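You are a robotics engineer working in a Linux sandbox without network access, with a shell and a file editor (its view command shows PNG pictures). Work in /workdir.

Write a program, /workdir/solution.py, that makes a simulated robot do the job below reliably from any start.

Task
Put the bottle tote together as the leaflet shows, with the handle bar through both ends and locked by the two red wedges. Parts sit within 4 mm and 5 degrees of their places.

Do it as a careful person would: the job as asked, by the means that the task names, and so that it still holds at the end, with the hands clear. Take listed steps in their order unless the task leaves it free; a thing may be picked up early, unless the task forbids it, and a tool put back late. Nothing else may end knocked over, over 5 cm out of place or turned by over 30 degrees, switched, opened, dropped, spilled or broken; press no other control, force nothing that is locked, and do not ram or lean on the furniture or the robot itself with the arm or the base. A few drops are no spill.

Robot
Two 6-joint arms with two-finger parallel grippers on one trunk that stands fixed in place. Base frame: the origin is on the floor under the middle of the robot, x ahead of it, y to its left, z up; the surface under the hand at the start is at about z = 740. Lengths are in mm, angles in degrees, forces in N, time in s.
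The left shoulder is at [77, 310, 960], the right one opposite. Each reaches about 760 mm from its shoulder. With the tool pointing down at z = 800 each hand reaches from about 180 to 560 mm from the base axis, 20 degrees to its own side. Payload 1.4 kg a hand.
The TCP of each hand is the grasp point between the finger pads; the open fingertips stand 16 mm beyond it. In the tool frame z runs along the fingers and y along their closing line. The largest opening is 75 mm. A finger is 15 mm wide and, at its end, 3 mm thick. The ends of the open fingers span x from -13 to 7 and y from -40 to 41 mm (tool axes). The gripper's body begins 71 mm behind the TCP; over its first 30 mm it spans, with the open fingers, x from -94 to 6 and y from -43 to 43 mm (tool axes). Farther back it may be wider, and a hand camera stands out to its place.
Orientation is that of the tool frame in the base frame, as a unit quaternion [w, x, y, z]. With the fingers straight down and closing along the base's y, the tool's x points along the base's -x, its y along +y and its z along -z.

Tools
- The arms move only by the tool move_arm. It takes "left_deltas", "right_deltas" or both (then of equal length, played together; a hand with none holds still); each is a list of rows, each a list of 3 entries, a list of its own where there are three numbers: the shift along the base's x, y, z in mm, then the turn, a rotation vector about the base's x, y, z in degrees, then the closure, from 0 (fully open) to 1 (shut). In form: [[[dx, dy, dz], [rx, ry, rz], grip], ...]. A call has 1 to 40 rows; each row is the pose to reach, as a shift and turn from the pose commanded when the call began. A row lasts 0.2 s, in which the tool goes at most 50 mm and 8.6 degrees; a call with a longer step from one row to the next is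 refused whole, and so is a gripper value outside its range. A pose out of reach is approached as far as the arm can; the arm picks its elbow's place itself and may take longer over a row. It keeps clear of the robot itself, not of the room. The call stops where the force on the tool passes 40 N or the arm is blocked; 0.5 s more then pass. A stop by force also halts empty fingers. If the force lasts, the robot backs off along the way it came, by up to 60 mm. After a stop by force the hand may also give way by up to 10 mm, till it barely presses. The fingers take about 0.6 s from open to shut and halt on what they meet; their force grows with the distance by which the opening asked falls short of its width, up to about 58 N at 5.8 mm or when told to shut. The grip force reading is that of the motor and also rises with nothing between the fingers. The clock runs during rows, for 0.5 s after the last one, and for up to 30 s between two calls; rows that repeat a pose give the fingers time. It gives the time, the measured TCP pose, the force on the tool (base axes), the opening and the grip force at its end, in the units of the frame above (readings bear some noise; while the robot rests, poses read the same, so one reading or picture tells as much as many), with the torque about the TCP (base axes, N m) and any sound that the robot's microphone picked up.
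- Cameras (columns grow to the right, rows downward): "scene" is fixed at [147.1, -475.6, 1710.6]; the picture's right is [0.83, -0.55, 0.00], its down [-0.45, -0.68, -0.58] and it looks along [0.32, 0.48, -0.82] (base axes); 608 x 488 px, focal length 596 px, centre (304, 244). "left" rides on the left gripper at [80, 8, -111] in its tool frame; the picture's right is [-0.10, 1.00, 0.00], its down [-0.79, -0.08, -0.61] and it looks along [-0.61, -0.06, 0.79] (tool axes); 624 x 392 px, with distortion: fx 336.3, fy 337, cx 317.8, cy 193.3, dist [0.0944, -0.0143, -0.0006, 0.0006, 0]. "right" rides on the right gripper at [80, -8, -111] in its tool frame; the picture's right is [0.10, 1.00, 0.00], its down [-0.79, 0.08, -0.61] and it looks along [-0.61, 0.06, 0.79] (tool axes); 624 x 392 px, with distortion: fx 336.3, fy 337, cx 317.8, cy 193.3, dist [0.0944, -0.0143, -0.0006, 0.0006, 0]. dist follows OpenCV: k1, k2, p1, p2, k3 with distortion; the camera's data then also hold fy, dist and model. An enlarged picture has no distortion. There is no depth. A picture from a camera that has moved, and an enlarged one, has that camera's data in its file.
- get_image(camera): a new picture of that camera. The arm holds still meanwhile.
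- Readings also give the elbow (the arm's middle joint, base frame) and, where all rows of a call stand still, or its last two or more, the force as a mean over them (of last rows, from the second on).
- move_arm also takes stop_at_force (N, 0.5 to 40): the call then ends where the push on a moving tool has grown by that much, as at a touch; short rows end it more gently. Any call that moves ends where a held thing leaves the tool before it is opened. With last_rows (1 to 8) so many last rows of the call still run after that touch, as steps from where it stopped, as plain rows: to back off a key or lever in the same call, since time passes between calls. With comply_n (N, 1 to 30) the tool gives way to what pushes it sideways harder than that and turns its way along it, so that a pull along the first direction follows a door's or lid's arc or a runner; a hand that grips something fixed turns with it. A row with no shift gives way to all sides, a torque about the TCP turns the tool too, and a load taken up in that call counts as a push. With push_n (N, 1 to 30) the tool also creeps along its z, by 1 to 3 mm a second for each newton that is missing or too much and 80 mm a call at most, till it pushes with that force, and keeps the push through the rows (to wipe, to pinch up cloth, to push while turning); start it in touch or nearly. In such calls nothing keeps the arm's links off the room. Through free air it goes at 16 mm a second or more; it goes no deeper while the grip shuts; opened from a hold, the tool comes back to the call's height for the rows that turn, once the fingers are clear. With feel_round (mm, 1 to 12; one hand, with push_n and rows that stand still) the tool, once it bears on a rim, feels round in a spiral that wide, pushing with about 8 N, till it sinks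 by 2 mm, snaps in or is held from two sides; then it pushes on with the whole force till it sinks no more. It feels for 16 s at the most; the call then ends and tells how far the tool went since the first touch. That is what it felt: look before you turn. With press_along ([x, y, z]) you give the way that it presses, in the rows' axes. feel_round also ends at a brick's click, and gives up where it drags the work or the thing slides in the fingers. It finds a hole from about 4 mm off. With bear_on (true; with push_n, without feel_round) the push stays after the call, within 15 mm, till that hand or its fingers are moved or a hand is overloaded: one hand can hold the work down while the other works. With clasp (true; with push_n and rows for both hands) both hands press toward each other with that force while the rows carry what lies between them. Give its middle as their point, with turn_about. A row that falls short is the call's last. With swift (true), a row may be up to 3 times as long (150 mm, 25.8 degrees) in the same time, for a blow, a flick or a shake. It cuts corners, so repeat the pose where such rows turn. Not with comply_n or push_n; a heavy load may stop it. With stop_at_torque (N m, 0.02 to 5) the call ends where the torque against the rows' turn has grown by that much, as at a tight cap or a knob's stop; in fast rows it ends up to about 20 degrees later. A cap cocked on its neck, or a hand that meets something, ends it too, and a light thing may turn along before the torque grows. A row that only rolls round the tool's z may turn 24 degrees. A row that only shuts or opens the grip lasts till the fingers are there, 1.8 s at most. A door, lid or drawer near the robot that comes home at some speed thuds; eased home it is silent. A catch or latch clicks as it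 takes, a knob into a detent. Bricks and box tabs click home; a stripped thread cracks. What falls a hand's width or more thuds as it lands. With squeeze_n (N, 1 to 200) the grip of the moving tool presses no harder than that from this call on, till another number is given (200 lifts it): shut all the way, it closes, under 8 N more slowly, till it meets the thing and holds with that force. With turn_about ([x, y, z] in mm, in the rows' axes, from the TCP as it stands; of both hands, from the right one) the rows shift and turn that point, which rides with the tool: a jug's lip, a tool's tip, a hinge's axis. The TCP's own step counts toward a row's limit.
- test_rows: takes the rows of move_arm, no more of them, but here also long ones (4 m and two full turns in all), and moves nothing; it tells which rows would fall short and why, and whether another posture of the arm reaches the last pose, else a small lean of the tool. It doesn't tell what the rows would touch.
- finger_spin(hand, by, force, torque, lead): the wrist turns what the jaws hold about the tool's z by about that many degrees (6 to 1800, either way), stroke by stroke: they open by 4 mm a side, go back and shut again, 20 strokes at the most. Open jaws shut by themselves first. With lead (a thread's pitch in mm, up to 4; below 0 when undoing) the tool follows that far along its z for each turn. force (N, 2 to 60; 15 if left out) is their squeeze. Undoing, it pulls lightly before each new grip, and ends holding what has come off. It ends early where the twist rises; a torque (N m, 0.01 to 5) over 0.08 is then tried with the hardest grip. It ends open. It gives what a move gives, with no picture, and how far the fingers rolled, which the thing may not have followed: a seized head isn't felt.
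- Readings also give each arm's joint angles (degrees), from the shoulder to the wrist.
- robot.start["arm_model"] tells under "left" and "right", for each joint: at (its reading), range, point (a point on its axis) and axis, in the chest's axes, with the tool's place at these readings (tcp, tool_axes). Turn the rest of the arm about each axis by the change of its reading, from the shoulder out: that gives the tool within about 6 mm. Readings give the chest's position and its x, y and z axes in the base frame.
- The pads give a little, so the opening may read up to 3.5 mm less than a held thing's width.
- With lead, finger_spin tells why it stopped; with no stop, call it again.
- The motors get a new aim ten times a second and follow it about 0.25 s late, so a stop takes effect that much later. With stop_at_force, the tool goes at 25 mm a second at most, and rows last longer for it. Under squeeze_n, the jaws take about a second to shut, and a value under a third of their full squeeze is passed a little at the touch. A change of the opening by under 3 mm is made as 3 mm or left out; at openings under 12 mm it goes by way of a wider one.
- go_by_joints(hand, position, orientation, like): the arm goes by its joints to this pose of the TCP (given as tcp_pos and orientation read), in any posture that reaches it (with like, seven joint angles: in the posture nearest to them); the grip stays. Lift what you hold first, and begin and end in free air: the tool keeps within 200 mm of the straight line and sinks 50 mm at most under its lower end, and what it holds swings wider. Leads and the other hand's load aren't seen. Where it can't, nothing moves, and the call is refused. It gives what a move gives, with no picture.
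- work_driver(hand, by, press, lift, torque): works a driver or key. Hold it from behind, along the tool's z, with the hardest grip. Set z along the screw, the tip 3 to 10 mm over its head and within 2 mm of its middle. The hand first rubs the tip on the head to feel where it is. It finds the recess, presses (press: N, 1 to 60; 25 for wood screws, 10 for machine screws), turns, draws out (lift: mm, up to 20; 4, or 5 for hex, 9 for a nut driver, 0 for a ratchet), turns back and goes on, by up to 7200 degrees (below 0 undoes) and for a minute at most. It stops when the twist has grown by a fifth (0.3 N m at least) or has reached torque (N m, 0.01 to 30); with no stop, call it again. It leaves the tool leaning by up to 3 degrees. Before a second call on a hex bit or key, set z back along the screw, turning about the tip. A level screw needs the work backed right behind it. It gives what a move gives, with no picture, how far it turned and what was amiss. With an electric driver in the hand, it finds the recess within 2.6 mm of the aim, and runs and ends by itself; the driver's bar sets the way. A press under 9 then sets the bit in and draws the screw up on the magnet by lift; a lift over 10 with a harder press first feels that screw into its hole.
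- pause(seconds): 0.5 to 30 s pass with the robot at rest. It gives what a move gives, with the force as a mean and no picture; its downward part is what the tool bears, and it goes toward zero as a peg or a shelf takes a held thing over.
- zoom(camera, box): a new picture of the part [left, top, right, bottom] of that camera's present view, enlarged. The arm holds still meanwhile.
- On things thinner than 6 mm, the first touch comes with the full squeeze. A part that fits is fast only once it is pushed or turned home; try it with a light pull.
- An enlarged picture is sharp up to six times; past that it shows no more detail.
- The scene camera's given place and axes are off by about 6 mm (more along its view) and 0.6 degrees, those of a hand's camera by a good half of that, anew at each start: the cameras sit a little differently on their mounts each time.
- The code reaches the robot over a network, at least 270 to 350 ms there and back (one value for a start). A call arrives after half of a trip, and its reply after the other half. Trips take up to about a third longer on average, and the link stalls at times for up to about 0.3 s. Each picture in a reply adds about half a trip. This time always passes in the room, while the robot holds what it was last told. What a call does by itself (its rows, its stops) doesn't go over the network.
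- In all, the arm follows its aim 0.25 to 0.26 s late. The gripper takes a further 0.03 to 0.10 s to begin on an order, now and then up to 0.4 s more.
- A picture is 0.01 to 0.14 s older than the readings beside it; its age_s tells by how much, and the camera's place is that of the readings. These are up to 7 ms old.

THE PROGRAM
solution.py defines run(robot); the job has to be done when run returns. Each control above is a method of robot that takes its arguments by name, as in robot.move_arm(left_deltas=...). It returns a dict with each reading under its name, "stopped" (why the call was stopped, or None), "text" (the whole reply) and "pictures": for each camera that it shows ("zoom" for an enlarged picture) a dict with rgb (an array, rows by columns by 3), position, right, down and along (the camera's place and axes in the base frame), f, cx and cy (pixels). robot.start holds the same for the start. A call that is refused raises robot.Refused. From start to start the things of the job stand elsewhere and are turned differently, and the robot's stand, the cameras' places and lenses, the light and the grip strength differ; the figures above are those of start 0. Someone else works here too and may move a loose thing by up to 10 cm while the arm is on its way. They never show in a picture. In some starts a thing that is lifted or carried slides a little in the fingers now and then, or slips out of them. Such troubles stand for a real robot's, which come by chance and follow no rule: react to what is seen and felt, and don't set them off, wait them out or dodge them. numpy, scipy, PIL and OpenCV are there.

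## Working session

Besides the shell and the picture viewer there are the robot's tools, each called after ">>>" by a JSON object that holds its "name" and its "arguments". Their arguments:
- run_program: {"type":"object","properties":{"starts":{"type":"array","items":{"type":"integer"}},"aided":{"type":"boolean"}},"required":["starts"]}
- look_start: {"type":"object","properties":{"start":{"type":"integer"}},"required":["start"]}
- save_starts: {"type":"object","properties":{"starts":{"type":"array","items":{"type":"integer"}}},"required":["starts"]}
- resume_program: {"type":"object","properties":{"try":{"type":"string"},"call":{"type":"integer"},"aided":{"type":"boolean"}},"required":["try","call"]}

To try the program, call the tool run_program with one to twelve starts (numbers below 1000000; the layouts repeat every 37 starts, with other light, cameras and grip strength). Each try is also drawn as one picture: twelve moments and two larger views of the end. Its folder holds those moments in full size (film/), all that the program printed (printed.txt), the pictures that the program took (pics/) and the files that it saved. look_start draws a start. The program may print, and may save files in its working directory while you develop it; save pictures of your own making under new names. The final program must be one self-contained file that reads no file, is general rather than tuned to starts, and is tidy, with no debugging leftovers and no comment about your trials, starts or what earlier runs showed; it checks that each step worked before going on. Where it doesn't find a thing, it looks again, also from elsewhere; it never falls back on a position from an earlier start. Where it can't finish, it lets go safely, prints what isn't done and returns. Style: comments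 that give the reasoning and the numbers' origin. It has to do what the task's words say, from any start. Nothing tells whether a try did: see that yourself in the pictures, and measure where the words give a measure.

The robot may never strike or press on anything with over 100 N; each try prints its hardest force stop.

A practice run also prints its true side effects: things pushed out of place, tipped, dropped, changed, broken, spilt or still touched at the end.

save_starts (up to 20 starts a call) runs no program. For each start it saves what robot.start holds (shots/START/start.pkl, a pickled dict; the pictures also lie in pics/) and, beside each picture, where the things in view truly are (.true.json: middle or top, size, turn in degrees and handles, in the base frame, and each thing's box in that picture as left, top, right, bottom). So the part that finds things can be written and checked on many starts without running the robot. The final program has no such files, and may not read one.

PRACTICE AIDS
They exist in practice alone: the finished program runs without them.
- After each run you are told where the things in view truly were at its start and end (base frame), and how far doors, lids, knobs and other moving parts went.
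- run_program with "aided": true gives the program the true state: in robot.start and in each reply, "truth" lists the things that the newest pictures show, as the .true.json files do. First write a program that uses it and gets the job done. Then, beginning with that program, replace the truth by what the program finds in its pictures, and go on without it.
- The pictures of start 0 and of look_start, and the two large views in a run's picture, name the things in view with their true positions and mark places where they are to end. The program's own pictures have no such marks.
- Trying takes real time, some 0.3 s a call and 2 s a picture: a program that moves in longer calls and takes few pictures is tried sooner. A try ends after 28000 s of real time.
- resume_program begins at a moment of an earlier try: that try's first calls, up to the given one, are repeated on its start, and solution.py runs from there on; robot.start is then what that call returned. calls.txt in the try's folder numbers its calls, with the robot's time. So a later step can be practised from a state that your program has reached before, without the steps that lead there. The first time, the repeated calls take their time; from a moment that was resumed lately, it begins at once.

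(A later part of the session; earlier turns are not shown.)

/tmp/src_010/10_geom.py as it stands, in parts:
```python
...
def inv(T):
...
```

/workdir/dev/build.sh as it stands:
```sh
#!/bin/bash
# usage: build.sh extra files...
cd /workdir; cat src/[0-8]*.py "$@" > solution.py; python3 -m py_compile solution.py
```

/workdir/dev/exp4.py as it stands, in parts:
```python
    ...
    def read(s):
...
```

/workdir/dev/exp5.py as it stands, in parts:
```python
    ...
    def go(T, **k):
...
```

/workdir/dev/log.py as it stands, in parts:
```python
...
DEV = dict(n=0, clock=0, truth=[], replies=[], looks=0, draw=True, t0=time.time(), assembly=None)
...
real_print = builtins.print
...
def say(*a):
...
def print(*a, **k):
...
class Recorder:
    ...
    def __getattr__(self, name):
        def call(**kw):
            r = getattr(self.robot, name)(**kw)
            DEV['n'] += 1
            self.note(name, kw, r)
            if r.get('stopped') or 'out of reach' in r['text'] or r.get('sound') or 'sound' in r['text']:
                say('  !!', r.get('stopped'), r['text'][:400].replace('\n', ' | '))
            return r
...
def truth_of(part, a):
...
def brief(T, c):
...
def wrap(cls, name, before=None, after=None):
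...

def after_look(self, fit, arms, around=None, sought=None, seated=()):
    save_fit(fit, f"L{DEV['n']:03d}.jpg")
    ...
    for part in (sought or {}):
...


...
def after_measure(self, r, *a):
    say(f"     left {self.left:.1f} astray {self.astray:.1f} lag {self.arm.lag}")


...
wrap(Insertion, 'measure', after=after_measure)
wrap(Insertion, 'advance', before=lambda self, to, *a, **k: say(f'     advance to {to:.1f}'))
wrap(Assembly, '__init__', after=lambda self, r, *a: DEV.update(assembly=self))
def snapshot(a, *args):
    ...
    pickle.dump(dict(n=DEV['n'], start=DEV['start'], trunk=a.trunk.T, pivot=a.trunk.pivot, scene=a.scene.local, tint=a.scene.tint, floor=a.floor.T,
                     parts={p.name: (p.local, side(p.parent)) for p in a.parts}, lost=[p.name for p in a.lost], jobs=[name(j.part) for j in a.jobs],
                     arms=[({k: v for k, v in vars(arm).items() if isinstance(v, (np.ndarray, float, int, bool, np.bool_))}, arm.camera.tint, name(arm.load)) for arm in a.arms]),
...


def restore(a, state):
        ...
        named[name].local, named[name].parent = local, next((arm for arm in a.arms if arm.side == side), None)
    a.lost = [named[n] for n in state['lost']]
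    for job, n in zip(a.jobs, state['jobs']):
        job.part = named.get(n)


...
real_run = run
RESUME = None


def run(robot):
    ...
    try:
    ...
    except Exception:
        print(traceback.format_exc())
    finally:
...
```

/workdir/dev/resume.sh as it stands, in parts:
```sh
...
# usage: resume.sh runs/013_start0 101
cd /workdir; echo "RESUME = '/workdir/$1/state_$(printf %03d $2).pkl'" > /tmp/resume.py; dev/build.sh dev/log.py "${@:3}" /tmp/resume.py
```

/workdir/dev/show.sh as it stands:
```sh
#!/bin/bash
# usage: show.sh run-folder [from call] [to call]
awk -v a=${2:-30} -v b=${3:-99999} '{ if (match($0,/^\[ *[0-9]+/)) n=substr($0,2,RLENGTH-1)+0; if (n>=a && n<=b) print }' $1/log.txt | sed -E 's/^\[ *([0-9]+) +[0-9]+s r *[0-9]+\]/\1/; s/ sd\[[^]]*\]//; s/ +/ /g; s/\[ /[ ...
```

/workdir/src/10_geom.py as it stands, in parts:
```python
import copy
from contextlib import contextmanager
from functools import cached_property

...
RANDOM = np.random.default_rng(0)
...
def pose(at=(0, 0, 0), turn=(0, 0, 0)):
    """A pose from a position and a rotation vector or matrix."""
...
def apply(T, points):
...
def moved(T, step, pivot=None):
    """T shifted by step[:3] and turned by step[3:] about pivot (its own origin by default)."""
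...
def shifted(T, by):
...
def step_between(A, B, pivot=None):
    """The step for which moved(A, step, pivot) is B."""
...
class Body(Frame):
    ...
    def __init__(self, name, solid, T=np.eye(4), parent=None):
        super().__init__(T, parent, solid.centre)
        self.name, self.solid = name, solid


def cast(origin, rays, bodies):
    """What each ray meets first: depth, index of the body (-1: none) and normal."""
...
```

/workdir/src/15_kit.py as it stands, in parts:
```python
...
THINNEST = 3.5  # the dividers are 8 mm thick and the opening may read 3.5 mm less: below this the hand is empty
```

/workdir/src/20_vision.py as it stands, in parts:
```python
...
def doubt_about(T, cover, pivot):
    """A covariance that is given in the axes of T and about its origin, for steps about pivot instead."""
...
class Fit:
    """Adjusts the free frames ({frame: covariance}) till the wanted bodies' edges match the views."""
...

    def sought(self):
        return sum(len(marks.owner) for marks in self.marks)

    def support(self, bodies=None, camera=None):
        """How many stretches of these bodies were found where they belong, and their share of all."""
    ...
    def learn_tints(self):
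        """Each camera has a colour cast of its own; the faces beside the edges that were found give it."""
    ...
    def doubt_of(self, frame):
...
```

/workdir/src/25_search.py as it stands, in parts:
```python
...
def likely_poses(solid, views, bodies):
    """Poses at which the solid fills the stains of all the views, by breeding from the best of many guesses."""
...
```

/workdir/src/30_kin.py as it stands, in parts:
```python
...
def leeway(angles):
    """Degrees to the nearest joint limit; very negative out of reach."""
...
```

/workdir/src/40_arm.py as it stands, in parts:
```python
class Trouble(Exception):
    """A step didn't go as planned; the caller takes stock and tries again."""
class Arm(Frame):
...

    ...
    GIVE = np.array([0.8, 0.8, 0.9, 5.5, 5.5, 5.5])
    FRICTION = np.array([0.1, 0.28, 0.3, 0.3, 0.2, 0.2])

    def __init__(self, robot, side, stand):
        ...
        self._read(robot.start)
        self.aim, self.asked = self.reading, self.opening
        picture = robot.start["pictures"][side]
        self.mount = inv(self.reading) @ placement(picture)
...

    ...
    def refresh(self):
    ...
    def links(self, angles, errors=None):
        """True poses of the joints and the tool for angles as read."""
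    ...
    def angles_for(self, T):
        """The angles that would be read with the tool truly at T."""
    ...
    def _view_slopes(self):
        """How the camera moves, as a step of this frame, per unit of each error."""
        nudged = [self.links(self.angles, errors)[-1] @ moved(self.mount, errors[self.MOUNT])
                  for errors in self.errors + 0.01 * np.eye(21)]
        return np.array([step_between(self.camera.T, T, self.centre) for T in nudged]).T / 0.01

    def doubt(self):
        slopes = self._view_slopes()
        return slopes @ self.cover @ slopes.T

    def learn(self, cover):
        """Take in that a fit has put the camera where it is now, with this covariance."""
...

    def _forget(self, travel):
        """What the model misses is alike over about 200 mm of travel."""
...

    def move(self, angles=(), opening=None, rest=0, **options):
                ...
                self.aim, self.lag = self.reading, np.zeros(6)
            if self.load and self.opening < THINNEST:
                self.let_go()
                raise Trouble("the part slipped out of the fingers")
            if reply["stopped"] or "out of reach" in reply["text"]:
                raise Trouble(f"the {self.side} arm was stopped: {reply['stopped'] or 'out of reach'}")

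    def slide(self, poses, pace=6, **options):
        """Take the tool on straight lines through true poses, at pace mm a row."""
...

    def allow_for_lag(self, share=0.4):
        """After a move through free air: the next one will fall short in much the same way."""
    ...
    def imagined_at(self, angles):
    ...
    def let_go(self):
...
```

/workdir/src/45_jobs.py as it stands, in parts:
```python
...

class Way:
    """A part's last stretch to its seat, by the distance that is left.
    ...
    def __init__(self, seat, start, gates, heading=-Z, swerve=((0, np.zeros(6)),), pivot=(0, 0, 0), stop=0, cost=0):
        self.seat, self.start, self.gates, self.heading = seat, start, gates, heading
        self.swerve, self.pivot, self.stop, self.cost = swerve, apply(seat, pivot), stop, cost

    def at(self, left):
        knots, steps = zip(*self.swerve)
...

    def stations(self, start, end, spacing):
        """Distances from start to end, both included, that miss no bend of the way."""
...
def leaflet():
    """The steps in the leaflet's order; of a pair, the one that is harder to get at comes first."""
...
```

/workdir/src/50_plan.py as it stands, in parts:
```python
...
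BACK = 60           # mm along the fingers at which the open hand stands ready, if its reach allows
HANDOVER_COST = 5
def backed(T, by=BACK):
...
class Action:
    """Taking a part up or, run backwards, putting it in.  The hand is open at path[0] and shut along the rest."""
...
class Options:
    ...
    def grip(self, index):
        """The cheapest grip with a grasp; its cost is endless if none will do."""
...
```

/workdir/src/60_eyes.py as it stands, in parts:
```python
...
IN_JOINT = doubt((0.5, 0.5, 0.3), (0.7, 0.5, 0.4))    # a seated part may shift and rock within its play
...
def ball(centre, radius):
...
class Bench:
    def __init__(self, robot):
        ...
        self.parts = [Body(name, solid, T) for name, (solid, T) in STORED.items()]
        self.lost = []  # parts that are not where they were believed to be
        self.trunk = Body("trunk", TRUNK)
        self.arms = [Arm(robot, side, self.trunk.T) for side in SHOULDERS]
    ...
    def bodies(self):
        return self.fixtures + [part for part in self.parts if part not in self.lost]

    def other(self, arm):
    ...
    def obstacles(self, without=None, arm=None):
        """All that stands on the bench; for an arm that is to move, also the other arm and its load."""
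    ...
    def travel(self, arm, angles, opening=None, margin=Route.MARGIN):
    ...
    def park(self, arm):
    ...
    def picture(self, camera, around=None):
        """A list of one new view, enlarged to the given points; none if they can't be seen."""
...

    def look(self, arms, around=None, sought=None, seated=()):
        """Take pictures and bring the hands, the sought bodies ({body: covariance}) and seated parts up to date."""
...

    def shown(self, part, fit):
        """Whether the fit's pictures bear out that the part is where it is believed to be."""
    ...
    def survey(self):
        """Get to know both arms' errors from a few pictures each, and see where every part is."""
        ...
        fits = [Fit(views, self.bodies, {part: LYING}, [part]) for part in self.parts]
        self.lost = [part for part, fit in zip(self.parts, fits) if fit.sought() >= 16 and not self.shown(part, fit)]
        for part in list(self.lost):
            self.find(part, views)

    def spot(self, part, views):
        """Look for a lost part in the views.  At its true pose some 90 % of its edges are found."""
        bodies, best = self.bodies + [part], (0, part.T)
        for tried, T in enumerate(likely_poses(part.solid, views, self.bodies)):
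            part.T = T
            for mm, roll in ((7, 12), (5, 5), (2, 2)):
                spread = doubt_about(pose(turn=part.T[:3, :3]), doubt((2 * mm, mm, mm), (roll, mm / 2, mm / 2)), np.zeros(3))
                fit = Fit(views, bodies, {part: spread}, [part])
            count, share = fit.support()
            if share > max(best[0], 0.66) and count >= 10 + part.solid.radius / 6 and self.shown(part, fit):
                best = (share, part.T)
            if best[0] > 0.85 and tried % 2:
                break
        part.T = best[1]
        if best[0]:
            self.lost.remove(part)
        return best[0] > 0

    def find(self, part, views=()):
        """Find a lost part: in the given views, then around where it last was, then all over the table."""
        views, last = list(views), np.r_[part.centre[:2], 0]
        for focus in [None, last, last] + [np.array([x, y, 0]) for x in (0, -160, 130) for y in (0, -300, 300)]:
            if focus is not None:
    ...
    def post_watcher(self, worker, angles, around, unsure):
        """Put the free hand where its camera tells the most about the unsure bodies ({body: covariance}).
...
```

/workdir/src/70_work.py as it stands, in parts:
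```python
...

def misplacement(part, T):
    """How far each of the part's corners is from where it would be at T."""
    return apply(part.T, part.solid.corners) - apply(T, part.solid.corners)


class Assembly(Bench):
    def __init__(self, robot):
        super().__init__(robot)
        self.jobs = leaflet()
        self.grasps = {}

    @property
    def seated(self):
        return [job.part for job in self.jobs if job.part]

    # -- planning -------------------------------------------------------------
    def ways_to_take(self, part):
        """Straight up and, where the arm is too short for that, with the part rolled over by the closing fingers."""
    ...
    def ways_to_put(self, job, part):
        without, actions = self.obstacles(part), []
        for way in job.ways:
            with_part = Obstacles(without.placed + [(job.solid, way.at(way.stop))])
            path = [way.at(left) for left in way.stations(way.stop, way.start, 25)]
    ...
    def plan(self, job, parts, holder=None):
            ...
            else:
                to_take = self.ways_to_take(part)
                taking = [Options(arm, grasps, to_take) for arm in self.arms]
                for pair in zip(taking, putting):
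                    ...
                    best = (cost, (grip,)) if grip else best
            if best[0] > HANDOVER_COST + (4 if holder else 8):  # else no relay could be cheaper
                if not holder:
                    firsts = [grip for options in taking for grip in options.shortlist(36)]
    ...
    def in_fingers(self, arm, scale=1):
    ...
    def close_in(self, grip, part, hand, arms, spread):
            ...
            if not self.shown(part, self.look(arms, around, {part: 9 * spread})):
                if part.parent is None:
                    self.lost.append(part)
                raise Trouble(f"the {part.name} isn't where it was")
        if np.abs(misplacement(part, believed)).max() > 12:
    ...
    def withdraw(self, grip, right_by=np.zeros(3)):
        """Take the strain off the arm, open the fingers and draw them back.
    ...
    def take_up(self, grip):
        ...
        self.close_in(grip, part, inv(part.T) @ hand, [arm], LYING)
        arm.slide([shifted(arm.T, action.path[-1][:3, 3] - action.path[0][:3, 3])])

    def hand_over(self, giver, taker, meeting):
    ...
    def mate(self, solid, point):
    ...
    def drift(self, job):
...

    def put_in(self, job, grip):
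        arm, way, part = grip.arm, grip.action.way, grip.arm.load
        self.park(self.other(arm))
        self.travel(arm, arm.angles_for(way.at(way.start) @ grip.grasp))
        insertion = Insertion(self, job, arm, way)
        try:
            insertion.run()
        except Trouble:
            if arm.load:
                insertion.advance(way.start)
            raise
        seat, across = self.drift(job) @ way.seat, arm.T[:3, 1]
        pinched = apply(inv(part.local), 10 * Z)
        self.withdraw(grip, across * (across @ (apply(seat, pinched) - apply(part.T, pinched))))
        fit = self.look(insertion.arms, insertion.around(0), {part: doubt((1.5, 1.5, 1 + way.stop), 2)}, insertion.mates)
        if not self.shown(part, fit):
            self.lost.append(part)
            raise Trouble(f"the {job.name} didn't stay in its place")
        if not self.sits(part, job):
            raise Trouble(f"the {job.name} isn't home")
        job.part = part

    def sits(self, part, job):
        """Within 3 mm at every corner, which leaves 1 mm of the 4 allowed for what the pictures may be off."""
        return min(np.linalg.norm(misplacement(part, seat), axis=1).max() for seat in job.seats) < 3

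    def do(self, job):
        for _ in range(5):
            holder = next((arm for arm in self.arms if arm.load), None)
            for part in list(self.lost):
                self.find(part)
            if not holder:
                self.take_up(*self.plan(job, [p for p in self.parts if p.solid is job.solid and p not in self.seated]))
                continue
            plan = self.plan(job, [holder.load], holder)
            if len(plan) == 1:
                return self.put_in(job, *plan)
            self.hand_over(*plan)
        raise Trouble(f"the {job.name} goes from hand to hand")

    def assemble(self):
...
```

```bash
cd /workdir; dev/show.sh runs/015_start0 0
```

```text
75 end PUT left near end cost 1.9 act 0.0 at [4. 0. 182.] z [0.77, -0.0, -0.64] x [-0.6 0. -0.8] open 29 back 60.0
76 arrival [2. -0.7 1.6]
90 0 0.5 6 up [-1.1 0.8 -2.9] [0.8 0.5 1.1] down [0.9 -0.7 2.6] [0.7 0.7 1. ] lag [-0.1 0. 0.2 -0.2 0.2 -0.1]
104 1 0 6 up [-0.7 0.5 -0.7] [0.5 0.6 0.7] down [0.1 -0.2 0.7] [0.4 0.1 0.6] lag [0. 0. 0. 0. 0. 0.]
118 1 0.4 6 up [-0.4 0.3 -0.8] [0.7 0.3 0.6] down [0.3 -0.2 0.5] [0.4 0.6 0.3] lag [0. -0. 0. -0. -0. -0.]
132 1 0.4 1.5 up [-0.5 0.1 -0.7] [0.5 0.3 0.6] down [0.5 -0.2 0.6] [0.3 0.5 0.7] lag [-0.1 -0. 0. 0. 0.2 -0.1]
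146 0.6 0.4 1.5 up [-0.4 0.3 -1. ] [0.7 0.5 0.7] down [0.4 -0.2 1. ] [0.6 0.5 0.8] lag [0. -0. 0. -0. -0. -0.1]
160 1.3 0.4 1.5 up [-0.2 0.3 0.3] [0.6 0.4 0.2] down [-0.1 -0.2 -0.2] [0.5 0.4 0.8] lag [-0. -0.1 0.1 -0.2 0.1 0. ]
174 1 0.15 1.5 up [-0.1 0.2 -0.5] [0.5 0.3 0.3] down [0.4 -0.4 0.6] [0.7 0.2 0.8] lag [0. 0. 0. 0. -0. -0.]
188 1 0.15 0.6 up [-0.2 0.3 -0.5] [0.8 0.2 0.5] down [0.3 -0.2 0.8] [0.2 0.3 0.4] lag [-0. -0. 0.2 -0.2 0. -0. ]
200 wiggle 1.5 [0.9 -0.9 0.1] [0.3 0.5 0.5]
212 wiggle 3 [0.1 -0.3 -0.8] [0.4 0.4 0.3]
212 END
```

```bash
cd /workdir && python3 - <<'E'
s=open('src/10_geom.py').read()
s=s.replace('''        self.name, self.solid = name, solid
''','''        self.name, self.solid = name, solid
        self.lost = False  # whether its pose is in doubt, so that it has to be looked for
''')
open('src/10_geom.py','w').write(s)

s=open('src/40_arm.py').read()
s=s.replace("FRICTION = np.array([0.1, 0.28, 0.3, 0.3, 0.2, 0.2])","FRICTION = np.array([0.12, 0.34, 0.36, 0.36, 0.25, 0.25])")
s=s.replace("def allow_for_lag(self, share=0.4):","def allow_for_lag(self, share=0.25):")
s=s.replace('''            if self.load and self.opening < THINNEST:
                self.let_go()
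''','''            if self.load and self.opening < THINNEST:
                self.load.lost = True
                self.let_go()
''')
s=s.replace('''    def _forget(self, travel):''','''    def distrust(self, factor):
        """The pictures put the hand much farther off than the filter expects."""
        self.cover[self.REST, self.REST] += np.diag(factor * self.SPREAD[self.REST]) ** 2

    def _forget(self, travel):''')
s=s.replace("        self.aim, self.asked = self.reading, self.opening\n","        self.aim, self.wanted, self.asked = self.reading, self.angles, self.opening\n")
open('src/40_arm.py','w').write(s)

s=open('src/60_eyes.py').read()
s=s.replace('''        self.lost = []  # parts that are not where they were believed to be
''','''        self.jobs = leaflet()
''')
s=s.replace('''        return self.fixtures + [part for part in self.parts if part not in self.lost]
''','''        return self.fixtures + [part for part in self.parts if not part.lost]

    @property
    def seated(self):
        return [job.part for job in self.jobs if job.part and not job.part.lost]
''')
s=s.replace('''LYING = ''','''IN_FRAME = doubt((0.3, 0.3, 0.02), (0.02, 0.02, 0.15))  # the floor has 1 mm of room in its frame
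LYING = ''')
a=s.index("    def look(self"); b=s.index("    def shown(self")
s=s[:a]+'''    def place_camera(self, arm, view, steady):
        """Put the hand where its view matches the steady bodies; the covariance of that, or None if it doesn't."""
        start, best = arm.local, (0, arm.local, None, 0)
        for wider in (0, 1.5, 3.5):
            arm.local = start
            fit = Fit([view], self.bodies, {arm: arm.doubt() + doubt(1.6 * wider, 0.4 * wider)}, steady)
            count, share = fit.support()
            # A wide search finds chance matches too, so it has to do much better.
            if count >= max(1.15 * best[0], 40 if wider else 20) and share >= (0.55 if wider else 0.35):
                best = (count, arm.local, fit.cover, wider)
            if share > 0.7 or fit.sought() < 50:
                break
        _, arm.local, cover, wider = best
        arm.distrust(wider)
        return cover

    def follow(self, part, views, fit):
        """Look farther for a seated part whose edges the fit misses; whether it was found to lean or to have moved."""
        count, share = fit.support([part])
        if share > 0.6 or fit.sought([part]) < 20:
            return False
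        before = part.T
        spread = doubt_about(part.T, doubt(1.5, (5, 1, 1)), part.centre)
        found, share = Fit(views, fit.bodies, {part: spread}, [part]).support()
        if found > 1.25 * count + 5 and share > 0.6:
            return True
        part.T = before
        return False

    def look(self, arms, around=None, sought=None):
        """Take pictures and bring the hands, the sought bodies ({body: covariance}) and the tote up to date."""
        sought = sought or {}
        bodies = self.bodies
        steady = [body for body in bodies if body not in sought and body.parent is None]
        expected = {frame: frame.local for frame in [*arms, *sought]}
        views, free, placed, sure = [], {}, {}, []
        for arm in arms:
            own = self.picture(arm.camera, around) if around is not None else []
            if not own or not arm.sighted and own[0].f > 1.3 * arm.camera.whole.f:
                own = self.picture(arm.camera) + own
            cover = self.place_camera(arm, own[0], steady)
            with arm.imagined_at(arm.angles):
                free[arm] = arm.doubt()
            placed[arm] = free[arm] if cover is None else 4 * cover
            sure += [arm] * (cover is not None)
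            views += own
        if around is not None:
            eye = self.scene.T[:3, 3]
            if (cast(eye, around - eye, self.robot_bodies)[0] > 1).mean() > 0.4:
                views += self.picture(self.scene, around)
                free[self.scene] = doubt(0.3, 0.02)
        if sought:
            Fit(views, bodies, {**placed, **sought}, steady + list(sought), expected=expected)
        if self.seated:
            free.update({self.floor: IN_FRAME, **{part: IN_JOINT for part in self.seated}})
        fit = Fit(views, bodies, {**free, **sought}, steady + list(sought), search=False, expected=expected)
        if sure and any([self.follow(part, views, fit) for part in self.seated]):
            fit = Fit(views, bodies, {**free, **sought}, steady + list(sought), search=False, expected=expected)
        fit.learn_tints()
        for arm in arms:
            if arm in sure or any(self.shown(body, fit) for body in sought):
                arm.learn(fit.doubt_of(arm))
            else:
                arm.refresh()
        return fit

'''+s[b:]
s=s.replace('''        self.lost = [part for part, fit in zip(self.parts, fits) if fit.sought() >= 16 and not self.shown(part, fit)]
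        for part in list(self.lost):
            self.find(part, views)
''','''        for part, fit in zip(self.parts, fits):
            part.lost = fit.sought() >= 16 and not self.shown(part, fit)
        for part in self.parts:
            if part.lost:
                self.find(part, views)
''')
a=s.index("    def spot(self"); b=s.index("    def find(self")
s=s[:a]+'''    def spot(self, part, views):
        """Look for a lost part in the views, first where it last was.  At its true pose some 90 % of its edges are found."""
        def guesses():
            yield from (last, last)
            yield from likely_poses(part.solid, views, self.bodies)

        bodies, last = self.bodies + [part], part.T
        best = (0, last)
        for tried, T in enumerate(guesses()):
            part.T = T
            for mm, roll in ((7, 12), (5, 5), (2, 2))[tried == 0:]:
                spread = doubt_about(pose(turn=part.T[:3, :3]), doubt((2 * mm, mm, mm), (roll, mm / 2, mm / 2)), np.zeros(3))
                fit = Fit(views, bodies, {part: spread}, [part])
            count, share = fit.support()
            if share > max(best[0], 0.66) and count >= 10 + part.solid.radius / 6 and self.shown(part, fit):
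                best = (share, part.T)
            if best[0] > (0.85 if tried > 1 else 0.72) and tried % 2:
                break
        part.T, part.lost = best[1], not best[0]
        return not part.lost

'''+s[b:]
s=s.replace('''        for focus in [None, last, last] + ''','''        for focus in [None] * bool(views) + [last, last] + ''')
open('src/60_eyes.py','w').write(s)

s=open('src/20_vision.py').read()
s=s.replace('''    def sought(self):
        return sum(len(marks.owner) for marks in self.marks)
''','''    def sought(self, bodies=None):
        """How many stretches of these bodies the views should show."""
        return sum(bodies is None or marks.bodies[i] in bodies for marks in self.marks for i in marks.owner)
''')
open('src/20_vision.py','w').write(s)

s=open('src/40_arm.py').read()
s=s.replace('''    def doubt(self):
        slopes = self._view_slopes()''','''    def doubt(self):
        """The covariance of the camera's pose as the filter expects it, as a step of this frame."""
        slopes = self._view_slopes()''')
s=s.replace('''        nudged = [self.links(self.angles, errors)[-1] @ moved(self.mount, errors[self.MOUNT])
                  for errors in self.errors + 0.01 * np.eye(21)]
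        return np.array([step_between(self.camera.T, T, self.centre) for T in nudged]).T / 0.01
''','''        now, *nudged = [self.links(self.angles, errors)[-1] @ moved(self.mount, errors[self.MOUNT])
                        for errors in self.errors + 0.01 * np.eye(22, 21, -1)]
        return np.array([step_between(now, T, self.centre) for T in nudged]).T / 0.01
''')
open('src/40_arm.py','w').write(s)
s=open('src/60_eyes.py').read()
s=s.replace('''            with arm.imagined_at(arm.angles):
                free[arm] = arm.doubt()
''','''            free[arm] = arm.doubt()
''')
open('src/60_eyes.py','w').write(s)

s=open('src/45_jobs.py').read()
s=s.replace('''    def stations(self''','''    def holds(self, part):
        """Whether the part is in its joints on this way, or just before them."""
        return any(np.abs(misplacement(part, self.at(left))).max() < 25 + part.solid.size[2] / 12
                   for left in np.arange(0, self.gates[0] - 5, 10))

    def stations(self''')
s=s.replace('''class Way:''','''def misplacement(part, T):
    """How far each of the part's corners is from where it would be at T."""
    return apply(part.T, part.solid.corners) - apply(T, part.solid.corners)


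class Way:''')
open('src/45_jobs.py','w').write(s)

s=open('src/70_work.py').read()
a=s.index("def misplacement"); b=s.index("class Assembly")
s=s[:a]+s[b:]
s=s.replace('''        self.jobs = leaflet()
        self.grasps = {}

    @property
    def seated(self):
        return [job.part for job in self.jobs if job.part]
''','''        self.grasps = {}
''')
s=s.replace('''        for way in job.ways:
''','''        for way in [way for way in job.ways if way.holds(part)] or job.ways:
''')
s=s.replace('''                to_take = self.ways_to_take(part)
''','''                in_joint = any(way.holds(part) for way in job.ways)
                to_take = [Action(part, [part.T], (self.obstacles(), self.obstacles(part)), (22, 11), 0)] if in_joint else self.ways_to_take(part)
''')
s=s.replace('''            if best[0] > HANDOVER_COST + (4 if holder else 8):  # else no relay could be cheaper
''','''            # Below this cost no relay could be cheaper; and a part in its joints is only pushed home.
            if best[0] > HANDOVER_COST + (4 if holder else 8) and not any(way.holds(part) for way in job.ways):
''')
s=s.replace('''                if part.parent is None:
                    self.lost.append(part)
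''','''                part.lost = part.parent is None
''')
s=s.replace('''        arm.slide([shifted(arm.T, action.path[-1][:3, 3] - action.path[0][:3, 3])])
''','''        arm.slide([shifted(arm.T, action.path[-1][:3, 3] - action.path[0][:3, 3])], rest=1)
''')
a=s.index("    def put_in(self"); 
s=s[:a]+'''    def put_in(self, job, grip):
        arm, way, part = grip.arm, grip.action.way, grip.arm.load
        if not way.holds(part):
            self.park(self.other(arm))
            self.travel(arm, arm.angles_for(way.at(way.start) @ grip.grasp))
        insertion = Insertion(self, job, arm, way)
        try:
            insertion.run()
        except Trouble:
            if arm.load:
                insertion.advance(way.start)
            raise
        seat, across = self.drift(job) @ way.seat, arm.T[:3, 1]
        pinched = apply(inv(part.local), 10 * Z)
        self.withdraw(grip, across * (across @ (apply(seat, pinched) - apply(part.T, pinched))))
        fit = self.look(insertion.arms, insertion.around(0), {part: doubt((1.5, 1.5, 1 + way.stop), 2)})
        part.lost = not (self.shown(part, fit) and self.sits(part, job))
        # The parts before it may have been disturbed.
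        for other in self.jobs:
            if other.part and not self.sits(other.part, other):
                other.part.lost = True

    def sits(self, part, job):
        """Within 3 mm and 3.5 degrees, which leaves some of the 4 and 5 allowed for what the pictures may be off."""
        steps = [step_between(part.T, self.floor.T @ seat, part.centre) for seat in job.seats]
        return any(np.linalg.norm(step[:3]) < 3 and np.linalg.norm(step[3:]) < 3.5 for step in steps)

    def take_stock(self):
        """Find what is lost and tick off what is in its place; the first job that isn't done, if any."""
        for part in self.parts:
            if part.lost:
                self.find(part)
        for job in self.jobs:
            job.part = next((part for part in self.parts if part.solid is job.solid and part.parent is None and self.sits(part, job)), None)
        holder = next((arm for arm in self.arms if arm.load), None)
        return next((job for job in self.jobs if not job.part and (not holder or holder.load.solid is job.solid)), None), holder

    def step(self, job, holder):
        """Take up, pass on or put in a part for the job."""
        if holder:
            plan = self.plan(job, [holder.load], holder)
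            return self.put_in(job, *plan) if len(plan) == 1 else self.hand_over(*plan)
        loose = [part for part in self.parts if part.solid is job.solid and part not in self.seated]
        in_joint = [part for part in loose if any(way.holds(part) for way in job.ways)]
        self.take_up(*self.plan(job, in_joint or loose))

    def assemble(self):
        self.survey()
        tries = Counter()
        while True:
            job, holder = self.take_stock()
            if not job:
                return
            tries[job] += 1
            if tries[job] > 14:  # a job takes two to four steps
                raise Trouble(f"the {job.name} couldn't be put in")
            try:
                self.step(job, holder)
            except Trouble as trouble:
                print(trouble)


class Insertion:
    """Takes a held part along its way, looking after every step.

    Each small move ends about 0.5 mm off by chance, and the joints allow 0.75 mm.  So the part is lined up
    just before each gate and tried; where it doesn't pass, it is lifted and tried again.  It is never dragged,
    as the parts that it meets stand loose.  The arm is so soft that a miss presses with 1 or 2 N only."""

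    def __init__(self, assembly, job, arm, way):
        self.assembly, self.job, self.arm, self.way, self.part = assembly, job, arm, way, arm.load
        self.mates = list({assembly.mate(solid, point) for solid, point, _ in job.joints} - {assembly.floor})
        self.arms, self.misses = [arm], 0

    def around(self, left):
        """Points that take in the joints and as much of the part as is near them."""
        joints = np.array([point for _, point, _ in self.job.joints], float)
        corners = apply(self.way.at(left), self.part.solid.corners)
        middle = joints.mean(0)
        return np.vstack([ball(point, 45) for point in joints] + [middle + np.clip(corners - middle, -110, 110)])

    def goal(self, left):
        return self.assembly.drift(self.job) @ self.way.at(left)

    @property
    def left(self):
        """The distance that the part's most backward corner still has to go."""
        about = -misplacement(self.part, self.goal(0)).mean(0) @ self.way.heading
        return about - (misplacement(self.part, self.goal(about)) @ self.way.heading).min()

    @property
    def astray(self):
        """How far to the side of its way the part's leading end is."""
        heading, off = self.way.heading, misplacement(self.part, self.goal(self.left))
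        ahead = apply(self.part.T, self.part.solid.corners) @ heading
        return np.abs((off - np.outer(off @ heading, heading))[ahead > ahead.max() - 22]).max()

    def measure(self, scale=0.4):
        assembly, believed = self.assembly, self.part.local
        for scale in (scale, 3):
            self.part.local = believed
            fit = assembly.look(self.arms, self.around(self.left), {self.part: assembly.in_fingers(self.arm, scale)})
            if assembly.shown(self.part, fit):
                return
        self.part.local = believed
        raise Trouble(f"the {self.job.name} can't be made out in the hand")

    def advance(self, *stops, aside=np.zeros(3)):
        """Go along the way till these distances are left, one after another."""
        stations = [self.left]
        for stop in stops:
            stations += self.way.stations(stations[-1], stop, 5 if abs(stations[-1] - stop) > 15 else 2)[1:]
        self.arm.slide([shifted(self.goal(left), aside) @ inv(self.part.local) for left in stations[1:]], rest=1)

    def attempt(self, back, to, enough):
        """Try up to three times, by the readings alone, to get from one distance to another; else end at the first."""
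        for _ in range(3):
            if self.astray > 1.5 or self.left < back - 1.5:
                self.advance(back)
            # After a few misses the pictures are suspect, and the aim is scattered more and more.
            aside = np.cross(self.way.heading, RANDOM.normal(size=3)) * min(0.12 * self.misses, 1.2)
            self.advance(back - 1, to, aside=aside)
            if self.left < enough:
                return
            self.misses += 1
        self.advance(back)

    def run(self):
        way, arm, assembly = self.way, self.arm, self.assembly
        ahead = [arm.angles_for(backed(way.at(left) @ inv(self.part.local), by))
                 for left, by in ((way.start, 0), ((way.start + way.gates[0]) / 2, 0), (way.gates[-1] + 3, 0), (way.stop, 0), (way.stop, BACK))]
        unsure = {self.part: assembly.in_fingers(arm, 0.6), **{mate: IN_JOINT for mate in self.mates}}
        self.arms += assembly.post_watcher(arm, [row for row in ahead if leeway(row) > -5], self.around(way.gates[-1]), unsure)
        self.measure(1.5)
        for _ in range(30):
            left = self.left
            gate = next((gate for gate in way.gates if gate < left + 2.5), None)
            if gate is not None and left > gate + 10:
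                self.advance(max(gate + 5, left - 50))
            elif gate is not None:
                self.attempt(gate + 3, gate - 6, gate - 2.5)
            elif not way.bottoms:
                self.advance(0)
            else:
                self.attempt(left + min(self.misses, 1), way.stop - 3 - self.misses / 4, way.stop + 1.5)
            if gate is None or self.left > gate + 2:
                arm.allow_for_lag(0.25 if gate is not None or not way.bottoms else 0)
            self.measure()
            if gate is None and (self.left < way.stop + 1.5 if way.bottoms else abs(self.left) < 0.8):
                return
        raise Trouble(f"the {self.job.name} doesn't go in")


def run(robot):
    assembly = Assembly(robot)
    try:
        assembly.assemble()
    except Trouble as trouble:
        print(trouble)
    for arm in assembly.arms:
        assembly.park(arm)
'''
s=s.replace('''            if gate is None or self.left > gate + 2:
                arm.allow_for_lag(0.25 if gate is not None or not way.bottoms else 0)
''','')
s=s.replace('''                self.advance(max(gate + 5, left - 50))
''','''                self.advance(max(gate + 5, left - 50))
                arm.allow_for_lag()
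''')
open('src/70_work.py','w').write(s)

s=open('src/45_jobs.py').read()
s=s.replace('''        self.swerve, self.pivot, self.stop, self.cost = swerve, apply(seat, pivot), stop, cost
''','''        self.swerve, self.pivot, self.stop, self.cost = swerve, apply(seat, pivot), stop, cost
        self.bottoms = heading[2] < 0  # only the bar, which goes in sideways, meets no stop
''')
open('src/45_jobs.py','w').write(s)
s=open('src/10_geom.py').read()
s=s.replace("import copy\n","import copy\nfrom collections import Counter\n")
open('src/10_geom.py','w').write(s)

s=open('dev/log.py').read()
s=s.replace("lost=[p.name for p in a.lost]","lost=[p.name for p in a.parts if p.lost]")
s=s.replace("    a.lost = [named[n] for n in state['lost']]\n","    for n in named:\n        named[n].lost = n in state['lost']\n")
s=s.replace("def after_look(self, fit, arms, around=None, sought=None, seated=()):","def after_look(self, fit, arms, around=None, sought=None):")
s=s.replace("wrap(Insertion, 'advance', before=lambda self, to, *a, **k: say(f'     advance to {to:.1f}'))","wrap(Insertion, 'advance', after=lambda self, r, *to, **k: say(f'     advance {np.round(to, 1)} -> left {self.left:.1f} astray {self.astray:.1f}'))\nwrap(Bench, 'follow', after=lambda self, r, part, *a: r and say('   FOLLOWED', part.name, brief(part.T, part.centre), truth_of(part, self)))\nwrap(Arm, 'distrust', after=lambda self, r, f: f and say('   distrust', self.side, f))")
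s=s.replace('''    say(f"     left {self.left:.1f} astray {self.astray:.1f} lag {self.arm.lag}")''','''    say(f"     left {self.left:.1f} astray {self.astray:.1f} mates", *(f"{m.centre} {np.degrees(m.T[:2, 2])}" for m in self.mates or [self.assembly.floor]))''')
open('dev/log.py','w').write(s)
E
dev/build.sh dev/log.py; grep -n "lost" src/*.py dev/fake.py
```

```text
src/10_geom.py:173:        self.lost = False  # whether its pose is in doubt, so that it has to be looked for
src/40_arm.py:132:                self.load.lost = True
src/60_eyes.py:32:        return self.fixtures + [part for part in self.parts if not part.lost]
src/60_eyes.py:36:        return [job.part for job in self.jobs if job.part and not job.part.lost]
src/60_eyes.py:211:            part.lost = fit.sought() >= 16 and not self.shown(part, fit)
src/60_eyes.py:213:            if part.lost:
src/60_eyes.py:217:        """Look for a lost part in the views, first where it last was.  At its true pose some 90 % of its edges are found."""
src/60_eyes.py:234:        part.T, part.lost = best[1], not best[0]
src/60_eyes.py:235:        return not part.lost
src/60_eyes.py:238:        """Find a lost part: in the given views, then around where it last was, then all over the table."""
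src/70_work.py:80:                part.lost = part.parent is None
src/70_work.py:169:        part.lost = not (self.shown(part, fit) and self.sits(part, job))
src/70_work.py:173:                other.part.lost = True
src/70_work.py:181:        """Find what is lost and tick off what is in its place; the first job that isn't done, if any."""
src/70_work.py:183:            if part.lost:
```

```bash
cd /workdir && python3 - <<'E'
s=open('src/70_work.py').read()
s=s.replace('''            if self.left < enough:
                return
''','''            if self.left < enough:
                self.misses = 0
                return
''')
open('src/70_work.py','w').write(s)
s=open('dev/log.py').read()
s=s.replace('''            DEV['n'] += 1
''','''            DEV['n'] += 1
            if len(DEV['replies']) > LIMIT:
                raise RuntimeError('call limit')
''')
s=s.replace("RESUME = None\n","RESUME = None\nLIMIT = 650\n")
s=s.replace("        print(traceback.format_exc())","        say(traceback.format_exc())\n        real_print(DEV['n'], traceback.format_exc()[-300:])")
open('dev/log.py','w').write(s)
E
dev/build.sh dev/log.py
```

```text
(no output)
```

>>> {"name": "run_program", "arguments": {"starts": [0,5,2,3], "aided": true}}

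```text
start 0: the program ran to its end; ended at 1223 s after 627 calls; force stops 0; side effects: none; picture: runs/016_start0/film.png
truly, at the start (base frame, mm): tote end middle [460.0, 320.0, 849.0], turned 0.0 degrees; tote end middle [460.0, 255.0, 849.0], turned 0.0 degrees; long divider middle [505.0, -280.0, 793.0], turned -90.0 degrees; short divider middle [450.0, 190.0, 789.0], turned 0.0 degrees; side rail middle [395.0, -280.0, 775.0], turned -90.0 degrees; side rail middle [450.0, -280.0, 775.0], turned -90.0 degrees; handle bar middle [640.0, -280.0, 778.0], turned -90.0 degrees; tusk wedge middle [405.0, 385.0, 790.0], turned 0.0 degrees; tusk wedge middle [475.0, 385.0, 790.0], turned 0.0 degrees
truly, at the end (base frame, mm): tote end middle [476.0, 95.0, 859.0], turned 0.0 degrees; tote end middle [474.0, -94.0, 859.0], turned 0.0 degrees; long divider middle [476.0, 1.0, 803.0], turned -90.0 degrees; short divider middle [476.0, 1.0, 807.0], turned 0.0 degrees; side rail middle [543.0, 0.0, 833.0], turned -90.0 degrees; side rail middle [407.0, 1.0, 833.0], turned -90.0 degrees; handle bar middle [475.0, 0.0, 926.0], turned -91.0 degrees; tusk wedge middle [477.0, 107.0, 939.0], turned 0.0 degrees; tusk wedge middle [474.0, -107.0, 939.0], turned -1.0 degrees

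start 5: the program ran to its end; ended at 1150 s after 533 calls; force stops 0; side effects: none; picture: runs/016_start5/film.png
truly, at the start (base frame, mm): tote end middle [510.0, 320.0, 849.0], turned 0.0 degrees; tote end middle [510.0, 255.0, 849.0], turned 0.0 degrees; long divider middle [555.0, -280.0, 793.0], turned -90.0 degrees; short divider middle [500.0, 190.0, 789.0], turned 0.0 degrees; side rail middle [445.0, -280.0, 775.0], turned -90.0 degrees; side rail middle [500.0, -280.0, 775.0], turned -90.0 degrees; handle bar middle [690.0, -280.0, 778.0], turned -90.0 degrees; tusk wedge middle [455.0, 385.0, 790.0], turned 0.0 degrees; tusk wedge middle [525.0, 385.0, 790.0], turned 0.0 degrees
truly, at the end (base frame, mm): tote end middle [525.0, 94.0, 859.0], turned 0.0 degrees; tote end middle [525.0, -94.0, 859.0], turned 0.0 degrees; long divider middle [525.0, -1.0, 803.0], turned -90.0 degrees; short divider middle [525.0, 0.0, 807.0], turned 0.0 degrees; side rail middle [593.0, 0.0, 833.0], turned -90.0 degrees; side rail middle [457.0, 0.0, 833.0], turned -90.0 degrees; handle bar middle [525.0, -1.0, 926.0], turned 90.0 degrees; tusk wedge middle [526.0, 106.0, 939.0], turned -1.0 degrees; tusk wedge middle [525.0, -108.0, 939.0], turned -1.0 degrees

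start 2: the program ran to its end; ended at 1241 s after 597 calls; force stops 0; side effects: none; picture: runs/016_start2/film.png
truly, at the start (base frame, mm): tote end middle [460.0, 370.0, 849.0], turned 0.0 degrees; tote end middle [460.0, 305.0, 849.0], turned 0.0 degrees; long divider middle [505.0, -230.0, 793.0], turned -90.0 degrees; short divider middle [450.0, 240.0, 789.0], turned 0.0 degrees; side rail middle [339.0, -296.0, 755.0], turned 115.0 degrees; side rail middle [450.0, -230.0, 775.0], turned -90.0 degrees; handle bar middle [640.0, -230.0, 778.0], turned -90.0 degrees; tusk wedge middle [405.0, 435.0, 790.0], turned 0.0 degrees; tusk wedge middle [475.0, 435.0, 790.0], turned 0.0 degrees
truly, at the end (base frame, mm): tote end middle [474.0, -43.0, 859.0], turned 0.0 degrees; tote end middle [475.0, 143.0, 859.0], turned 0.0 degrees; long divider middle [475.0, 50.0, 803.0], turned -90.0 degrees; short divider middle [476.0, 50.0, 807.0], turned 0.0 degrees; side rail middle [407.0, 50.0, 833.0], turned -90.0 degrees; side rail middle [543.0, 50.0, 833.0], turned -90.0 degrees; handle bar middle [475.0, 49.0, 926.0], turned -90.0 degrees; tusk wedge middle [476.0, 155.0, 939.0], turned 0.0 degrees; tusk wedge middle [475.0, -59.0, 939.0], turned 0.0 degrees

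start 3: the program ran to its end; ended at 891 s after 651 calls; force stops 0; side effects: wj end is still touched; picture: runs/016_start3/film.png
truly, at the start (base frame, mm): tote end middle [510.0, 370.0, 849.0], turned 0.0 degrees; tote end middle [510.0, 305.0, 849.0], turned 0.0 degrees; long divider middle [555.0, -230.0, 793.0], turned -90.0 degrees; short divider middle [500.0, 240.0, 789.0], turned 0.0 degrees; side rail middle [445.0, -230.0, 775.0], turned -90.0 degrees; side rail middle [621.0, -221.0, 775.0], turned -91.0 degrees; handle bar middle [690.0, -230.0, 778.0], turned -90.0 degrees; tusk wedge middle [455.0, 435.0, 790.0], turned 0.0 degrees; tusk wedge middle [525.0, 435.0, 790.0], turned 0.0 degrees
truly, at the end (base frame, mm): tote end middle [527.0, -45.0, 859.0], turned 0.0 degrees; tote end middle [511.0, 305.0, 849.0], turned 0.0 degrees; long divider middle [556.0, -230.0, 793.0], turned -90.0 degrees; short divider middle [501.0, 240.0, 789.0], turned 0.0 degrees; side rail middle [446.0, -230.0, 775.0], turned -90.0 degrees; side rail middle [622.0, -221.0, 775.0], turned -91.0 degrees; handle bar middle [691.0, -230.0, 778.0], turned -90.0 degrees; tusk wedge middle [456.0, 435.0, 790.0], turned 0.0 degrees; tusk wedge middle [526.0, 435.0, 790.0], turned 0.0 degrees; tote floor middle [526.0, 49.0, 764.0], turned -90.0 degrees; tote board middle [571.0, 50.0, 764.0], turned -90.0 degrees; yellow scrap pan middle [790.0, -220.0, 754.0], turned -90.0 degrees; tote leaflet middle [842.0, 202.0, 873.0], turned -89.0 degrees
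[255] the end doesn't go in
[499] the end doesn't go in
651 ^^^^^^^^
  File "solution.py", line 1514, in picture
    picture = self.robot.zoom(camera=camera.name, box=window)["pictures"]["zoom"]
              ~~~~~~~~~~~~~~~^^^^^^^^^^^^^^^^^^^^^^^^^^^^^^^^
  File "solution.py", line 2071, in call
    raise RuntimeError('call limit')
RuntimeError: call limit
```

View /workdir/runs/016_start2/film.png

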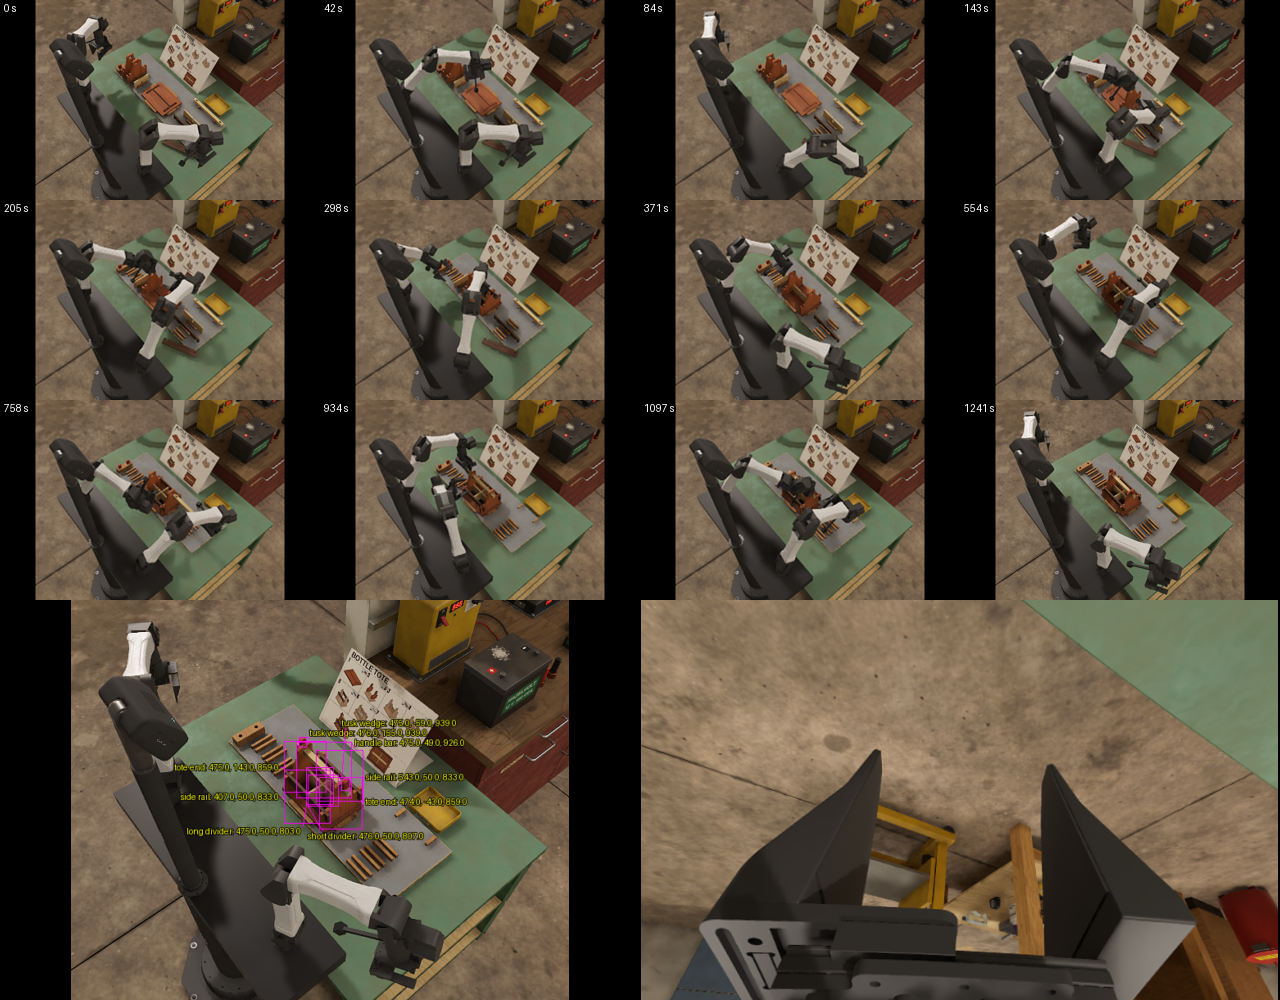

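```bash
cd /workdir; dev/show.sh runs/016_start3 30 105
```

```text
30 look l:143/0.80 s:180/0.82 | near end 123/0.88 c1.00 [-14.9 319.9 93.4] yaw -0.0 up [-0. 0.1] ERR [0.1 -0.1 -0.6] yaw -0.0 truetilt 0
34 gripped 11.6 of 12.0 lag [0.1 -0.1 0.1 0.1 -0. -0.1]
35 end PUT left near end cost 1.9 act 0.0 at [-19. -0. 107.] z [0.94, -0.0, -0.34] x [-0.3 0. -0.9] open 29 back 60.0
37 watcher [-139.9 -328.9 206.4]
42 look l:87/0.95 r:361/0.87 s:163/0.88 | near end 195/0.89 c0.95 [0.5 -91.1 134.9] yaw -0.5 up [0.2 -1. ] ERR [-0.5 -0.1 0.9] yaw -0.5 truetilt 1
42 left 31.8 astray 5.1 mates [0. -0.1 9. ] [0. 0.]
43 advance [13] -> left 11.5 astray 1.3
47 look l:124/0.95 r:149/0.96 s:131/0.82 | near end 166/0.94 c0.94 [-0.2 -91.9 114.5] yaw 0.2 up [0.2 -0.1] ERR [-0.2 0.1 0.5] yaw 0.2 truetilt 0
47 left 11.3 astray 2.8 mates [0. -0.1 9. ] [0. 0.]
48 advance [11] -> left 11.2 astray 1.1
49 advance [10 2] -> left 3.5 astray 0.8
53 look l:106/0.95 r:147/0.90 s:139/0.85 | near end 150/0.94 c0.95 [0.1 -94.7 106.7] yaw -0.1 up [-0.1 0. ] ERR [0.1 0.3 0.7] yaw -0.1 truetilt 0
53 left 3.3 astray 0.7 mates [0. -0.1 9. ] [0. 0.]
54 advance [2.3 -3. ] -> left 1.6 astray 0.5
55 advance [3.3] -> left 2.2 astray 0.5
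56 advance [2.3 -3. ] -> left 1.3 astray 1.2
60 look l:107/0.93 r:151/0.90 s:130/0.78 | near end 154/0.92 c0.94 [-0.1 -94.6 105. ] yaw -0.1 up [-0. 0.] ERR [-0.1 0.4 1. ] yaw -0.1 truetilt 0
60 left 1.6 astray 0.7 mates [0. -0.1 9. ] [0. 0.]
61 advance [0.6 -3. ] -> left 1.6 astray 1.2
62 advance [0.6 -3. ] -> left 1.7 astray 0.8
63 advance [0.6 -3. ] -> left 2.1 astray 1.1
64 advance [1.6] -> left 2.2 astray 1.2
68 look l:106/0.92 r:152/0.91 s:135/0.80 | near end 156/0.93 c0.95 [-0.2 -94.5 105.1] yaw -0.1 up [-0.1 0. ] ERR [-0.2 -0.5 1.1] yaw -0.1 truetilt 0
68 left 1.8 astray 0.5 mates [0. -0.1 9. ] [0. 0.]
69 advance [1.8 -3.8] -> left 1.8 astray 0.7
70 advance [1.8 -3.8] -> left 1.8 astray 0.9
71 advance [1.8 -3.8] -> left 2.2 astray 2.2
72 advance [2.8] -> left 2.2 astray 0.4
76 look l:107/0.92 r:159/0.94 s:133/0.80 | near end 156/0.93 c0.95 [-0.3 -94.2 105.3] yaw -0.1 up [0. -0.1] ERR [-0.3 -0.2 1.3] yaw -0.1 truetilt 0
76 left 1.8 astray 0.4 mates [0. -0.1 9. ] [0. 0.]
77 advance [1.8 -4.5] -> left 1.4 astray 0.7
81 look l:101/0.93 r:157/0.94 s:133/0.79 | near end 154/0.92 c0.94 [0.1 -94.2 105.2] yaw -0.2 up [-0.1 0.1] ERR [-0.9 -0.2 1.2] yaw -0.2 truetilt 0
81 left 1.9 astray 0.6 mates [0. -0.1 9. ] [0. 0.]
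82 advance [0.9 -3. ] -> left 2.0 astray 0.8
83 advance [0.9 -3. ] -> left 2.5 astray 0.8
84 advance [0.9 -3. ] -> left 2.1 astray 1.0
85 advance [1.9] -> left 2.6 astray 1.1
89 look l:100/0.92 r:155/0.93 s:131/0.79 | near end 150/0.91 c0.94 [0.6 -94.8 105.1] yaw -0.0 up [0. -0.1] ERR [-0.4 0.2 1.1] yaw -0.0 truetilt 0
89 left 1.6 astray 0.6 mates [0. -0.1 9. ] [0. 0.]
90 advance [1.6 -3.8] -> left 1.6 astray 0.9
91 advance [1.6 -3.8] -> left 1.3 astray 0.7
95 look l:98/0.93 r:152/0.91 s:132/0.79 | near end 150/0.91 c0.95 [0.4 -94.5 105.2] yaw -0.0 up [-0.1 0.1] ERR [-0.6 0.5 1.2] yaw -0.0 truetilt 0
95 left 1.8 astray 0.6 mates [0. -0.1 9. ] [0. 0.]
96 advance [0.8 -3. ] -> left 2.2 astray 1.1
97 advance [0.8 -3. ] -> left 2.7 astray 0.8
98 advance [0.8 -3. ] -> left 2.5 astray 0.6
99 advance [1.8] -> left 2.9 astray 0.9
103 look l:100/0.94 r:152/0.93 s:132/0.80 | near end 147/0.90 c0.94 [0.2 -94.5 105.3] yaw 0.0 up [-0.2 0.1] ERR [-0.8 0.5 1.3] yaw 0.0 truetilt 0
103 left 2.1 astray 0.6 mates [0. -0.1 9. ] [0. 0.]
104 advance [2.1 -3.8] -> left 1.5 astray 0.6
```

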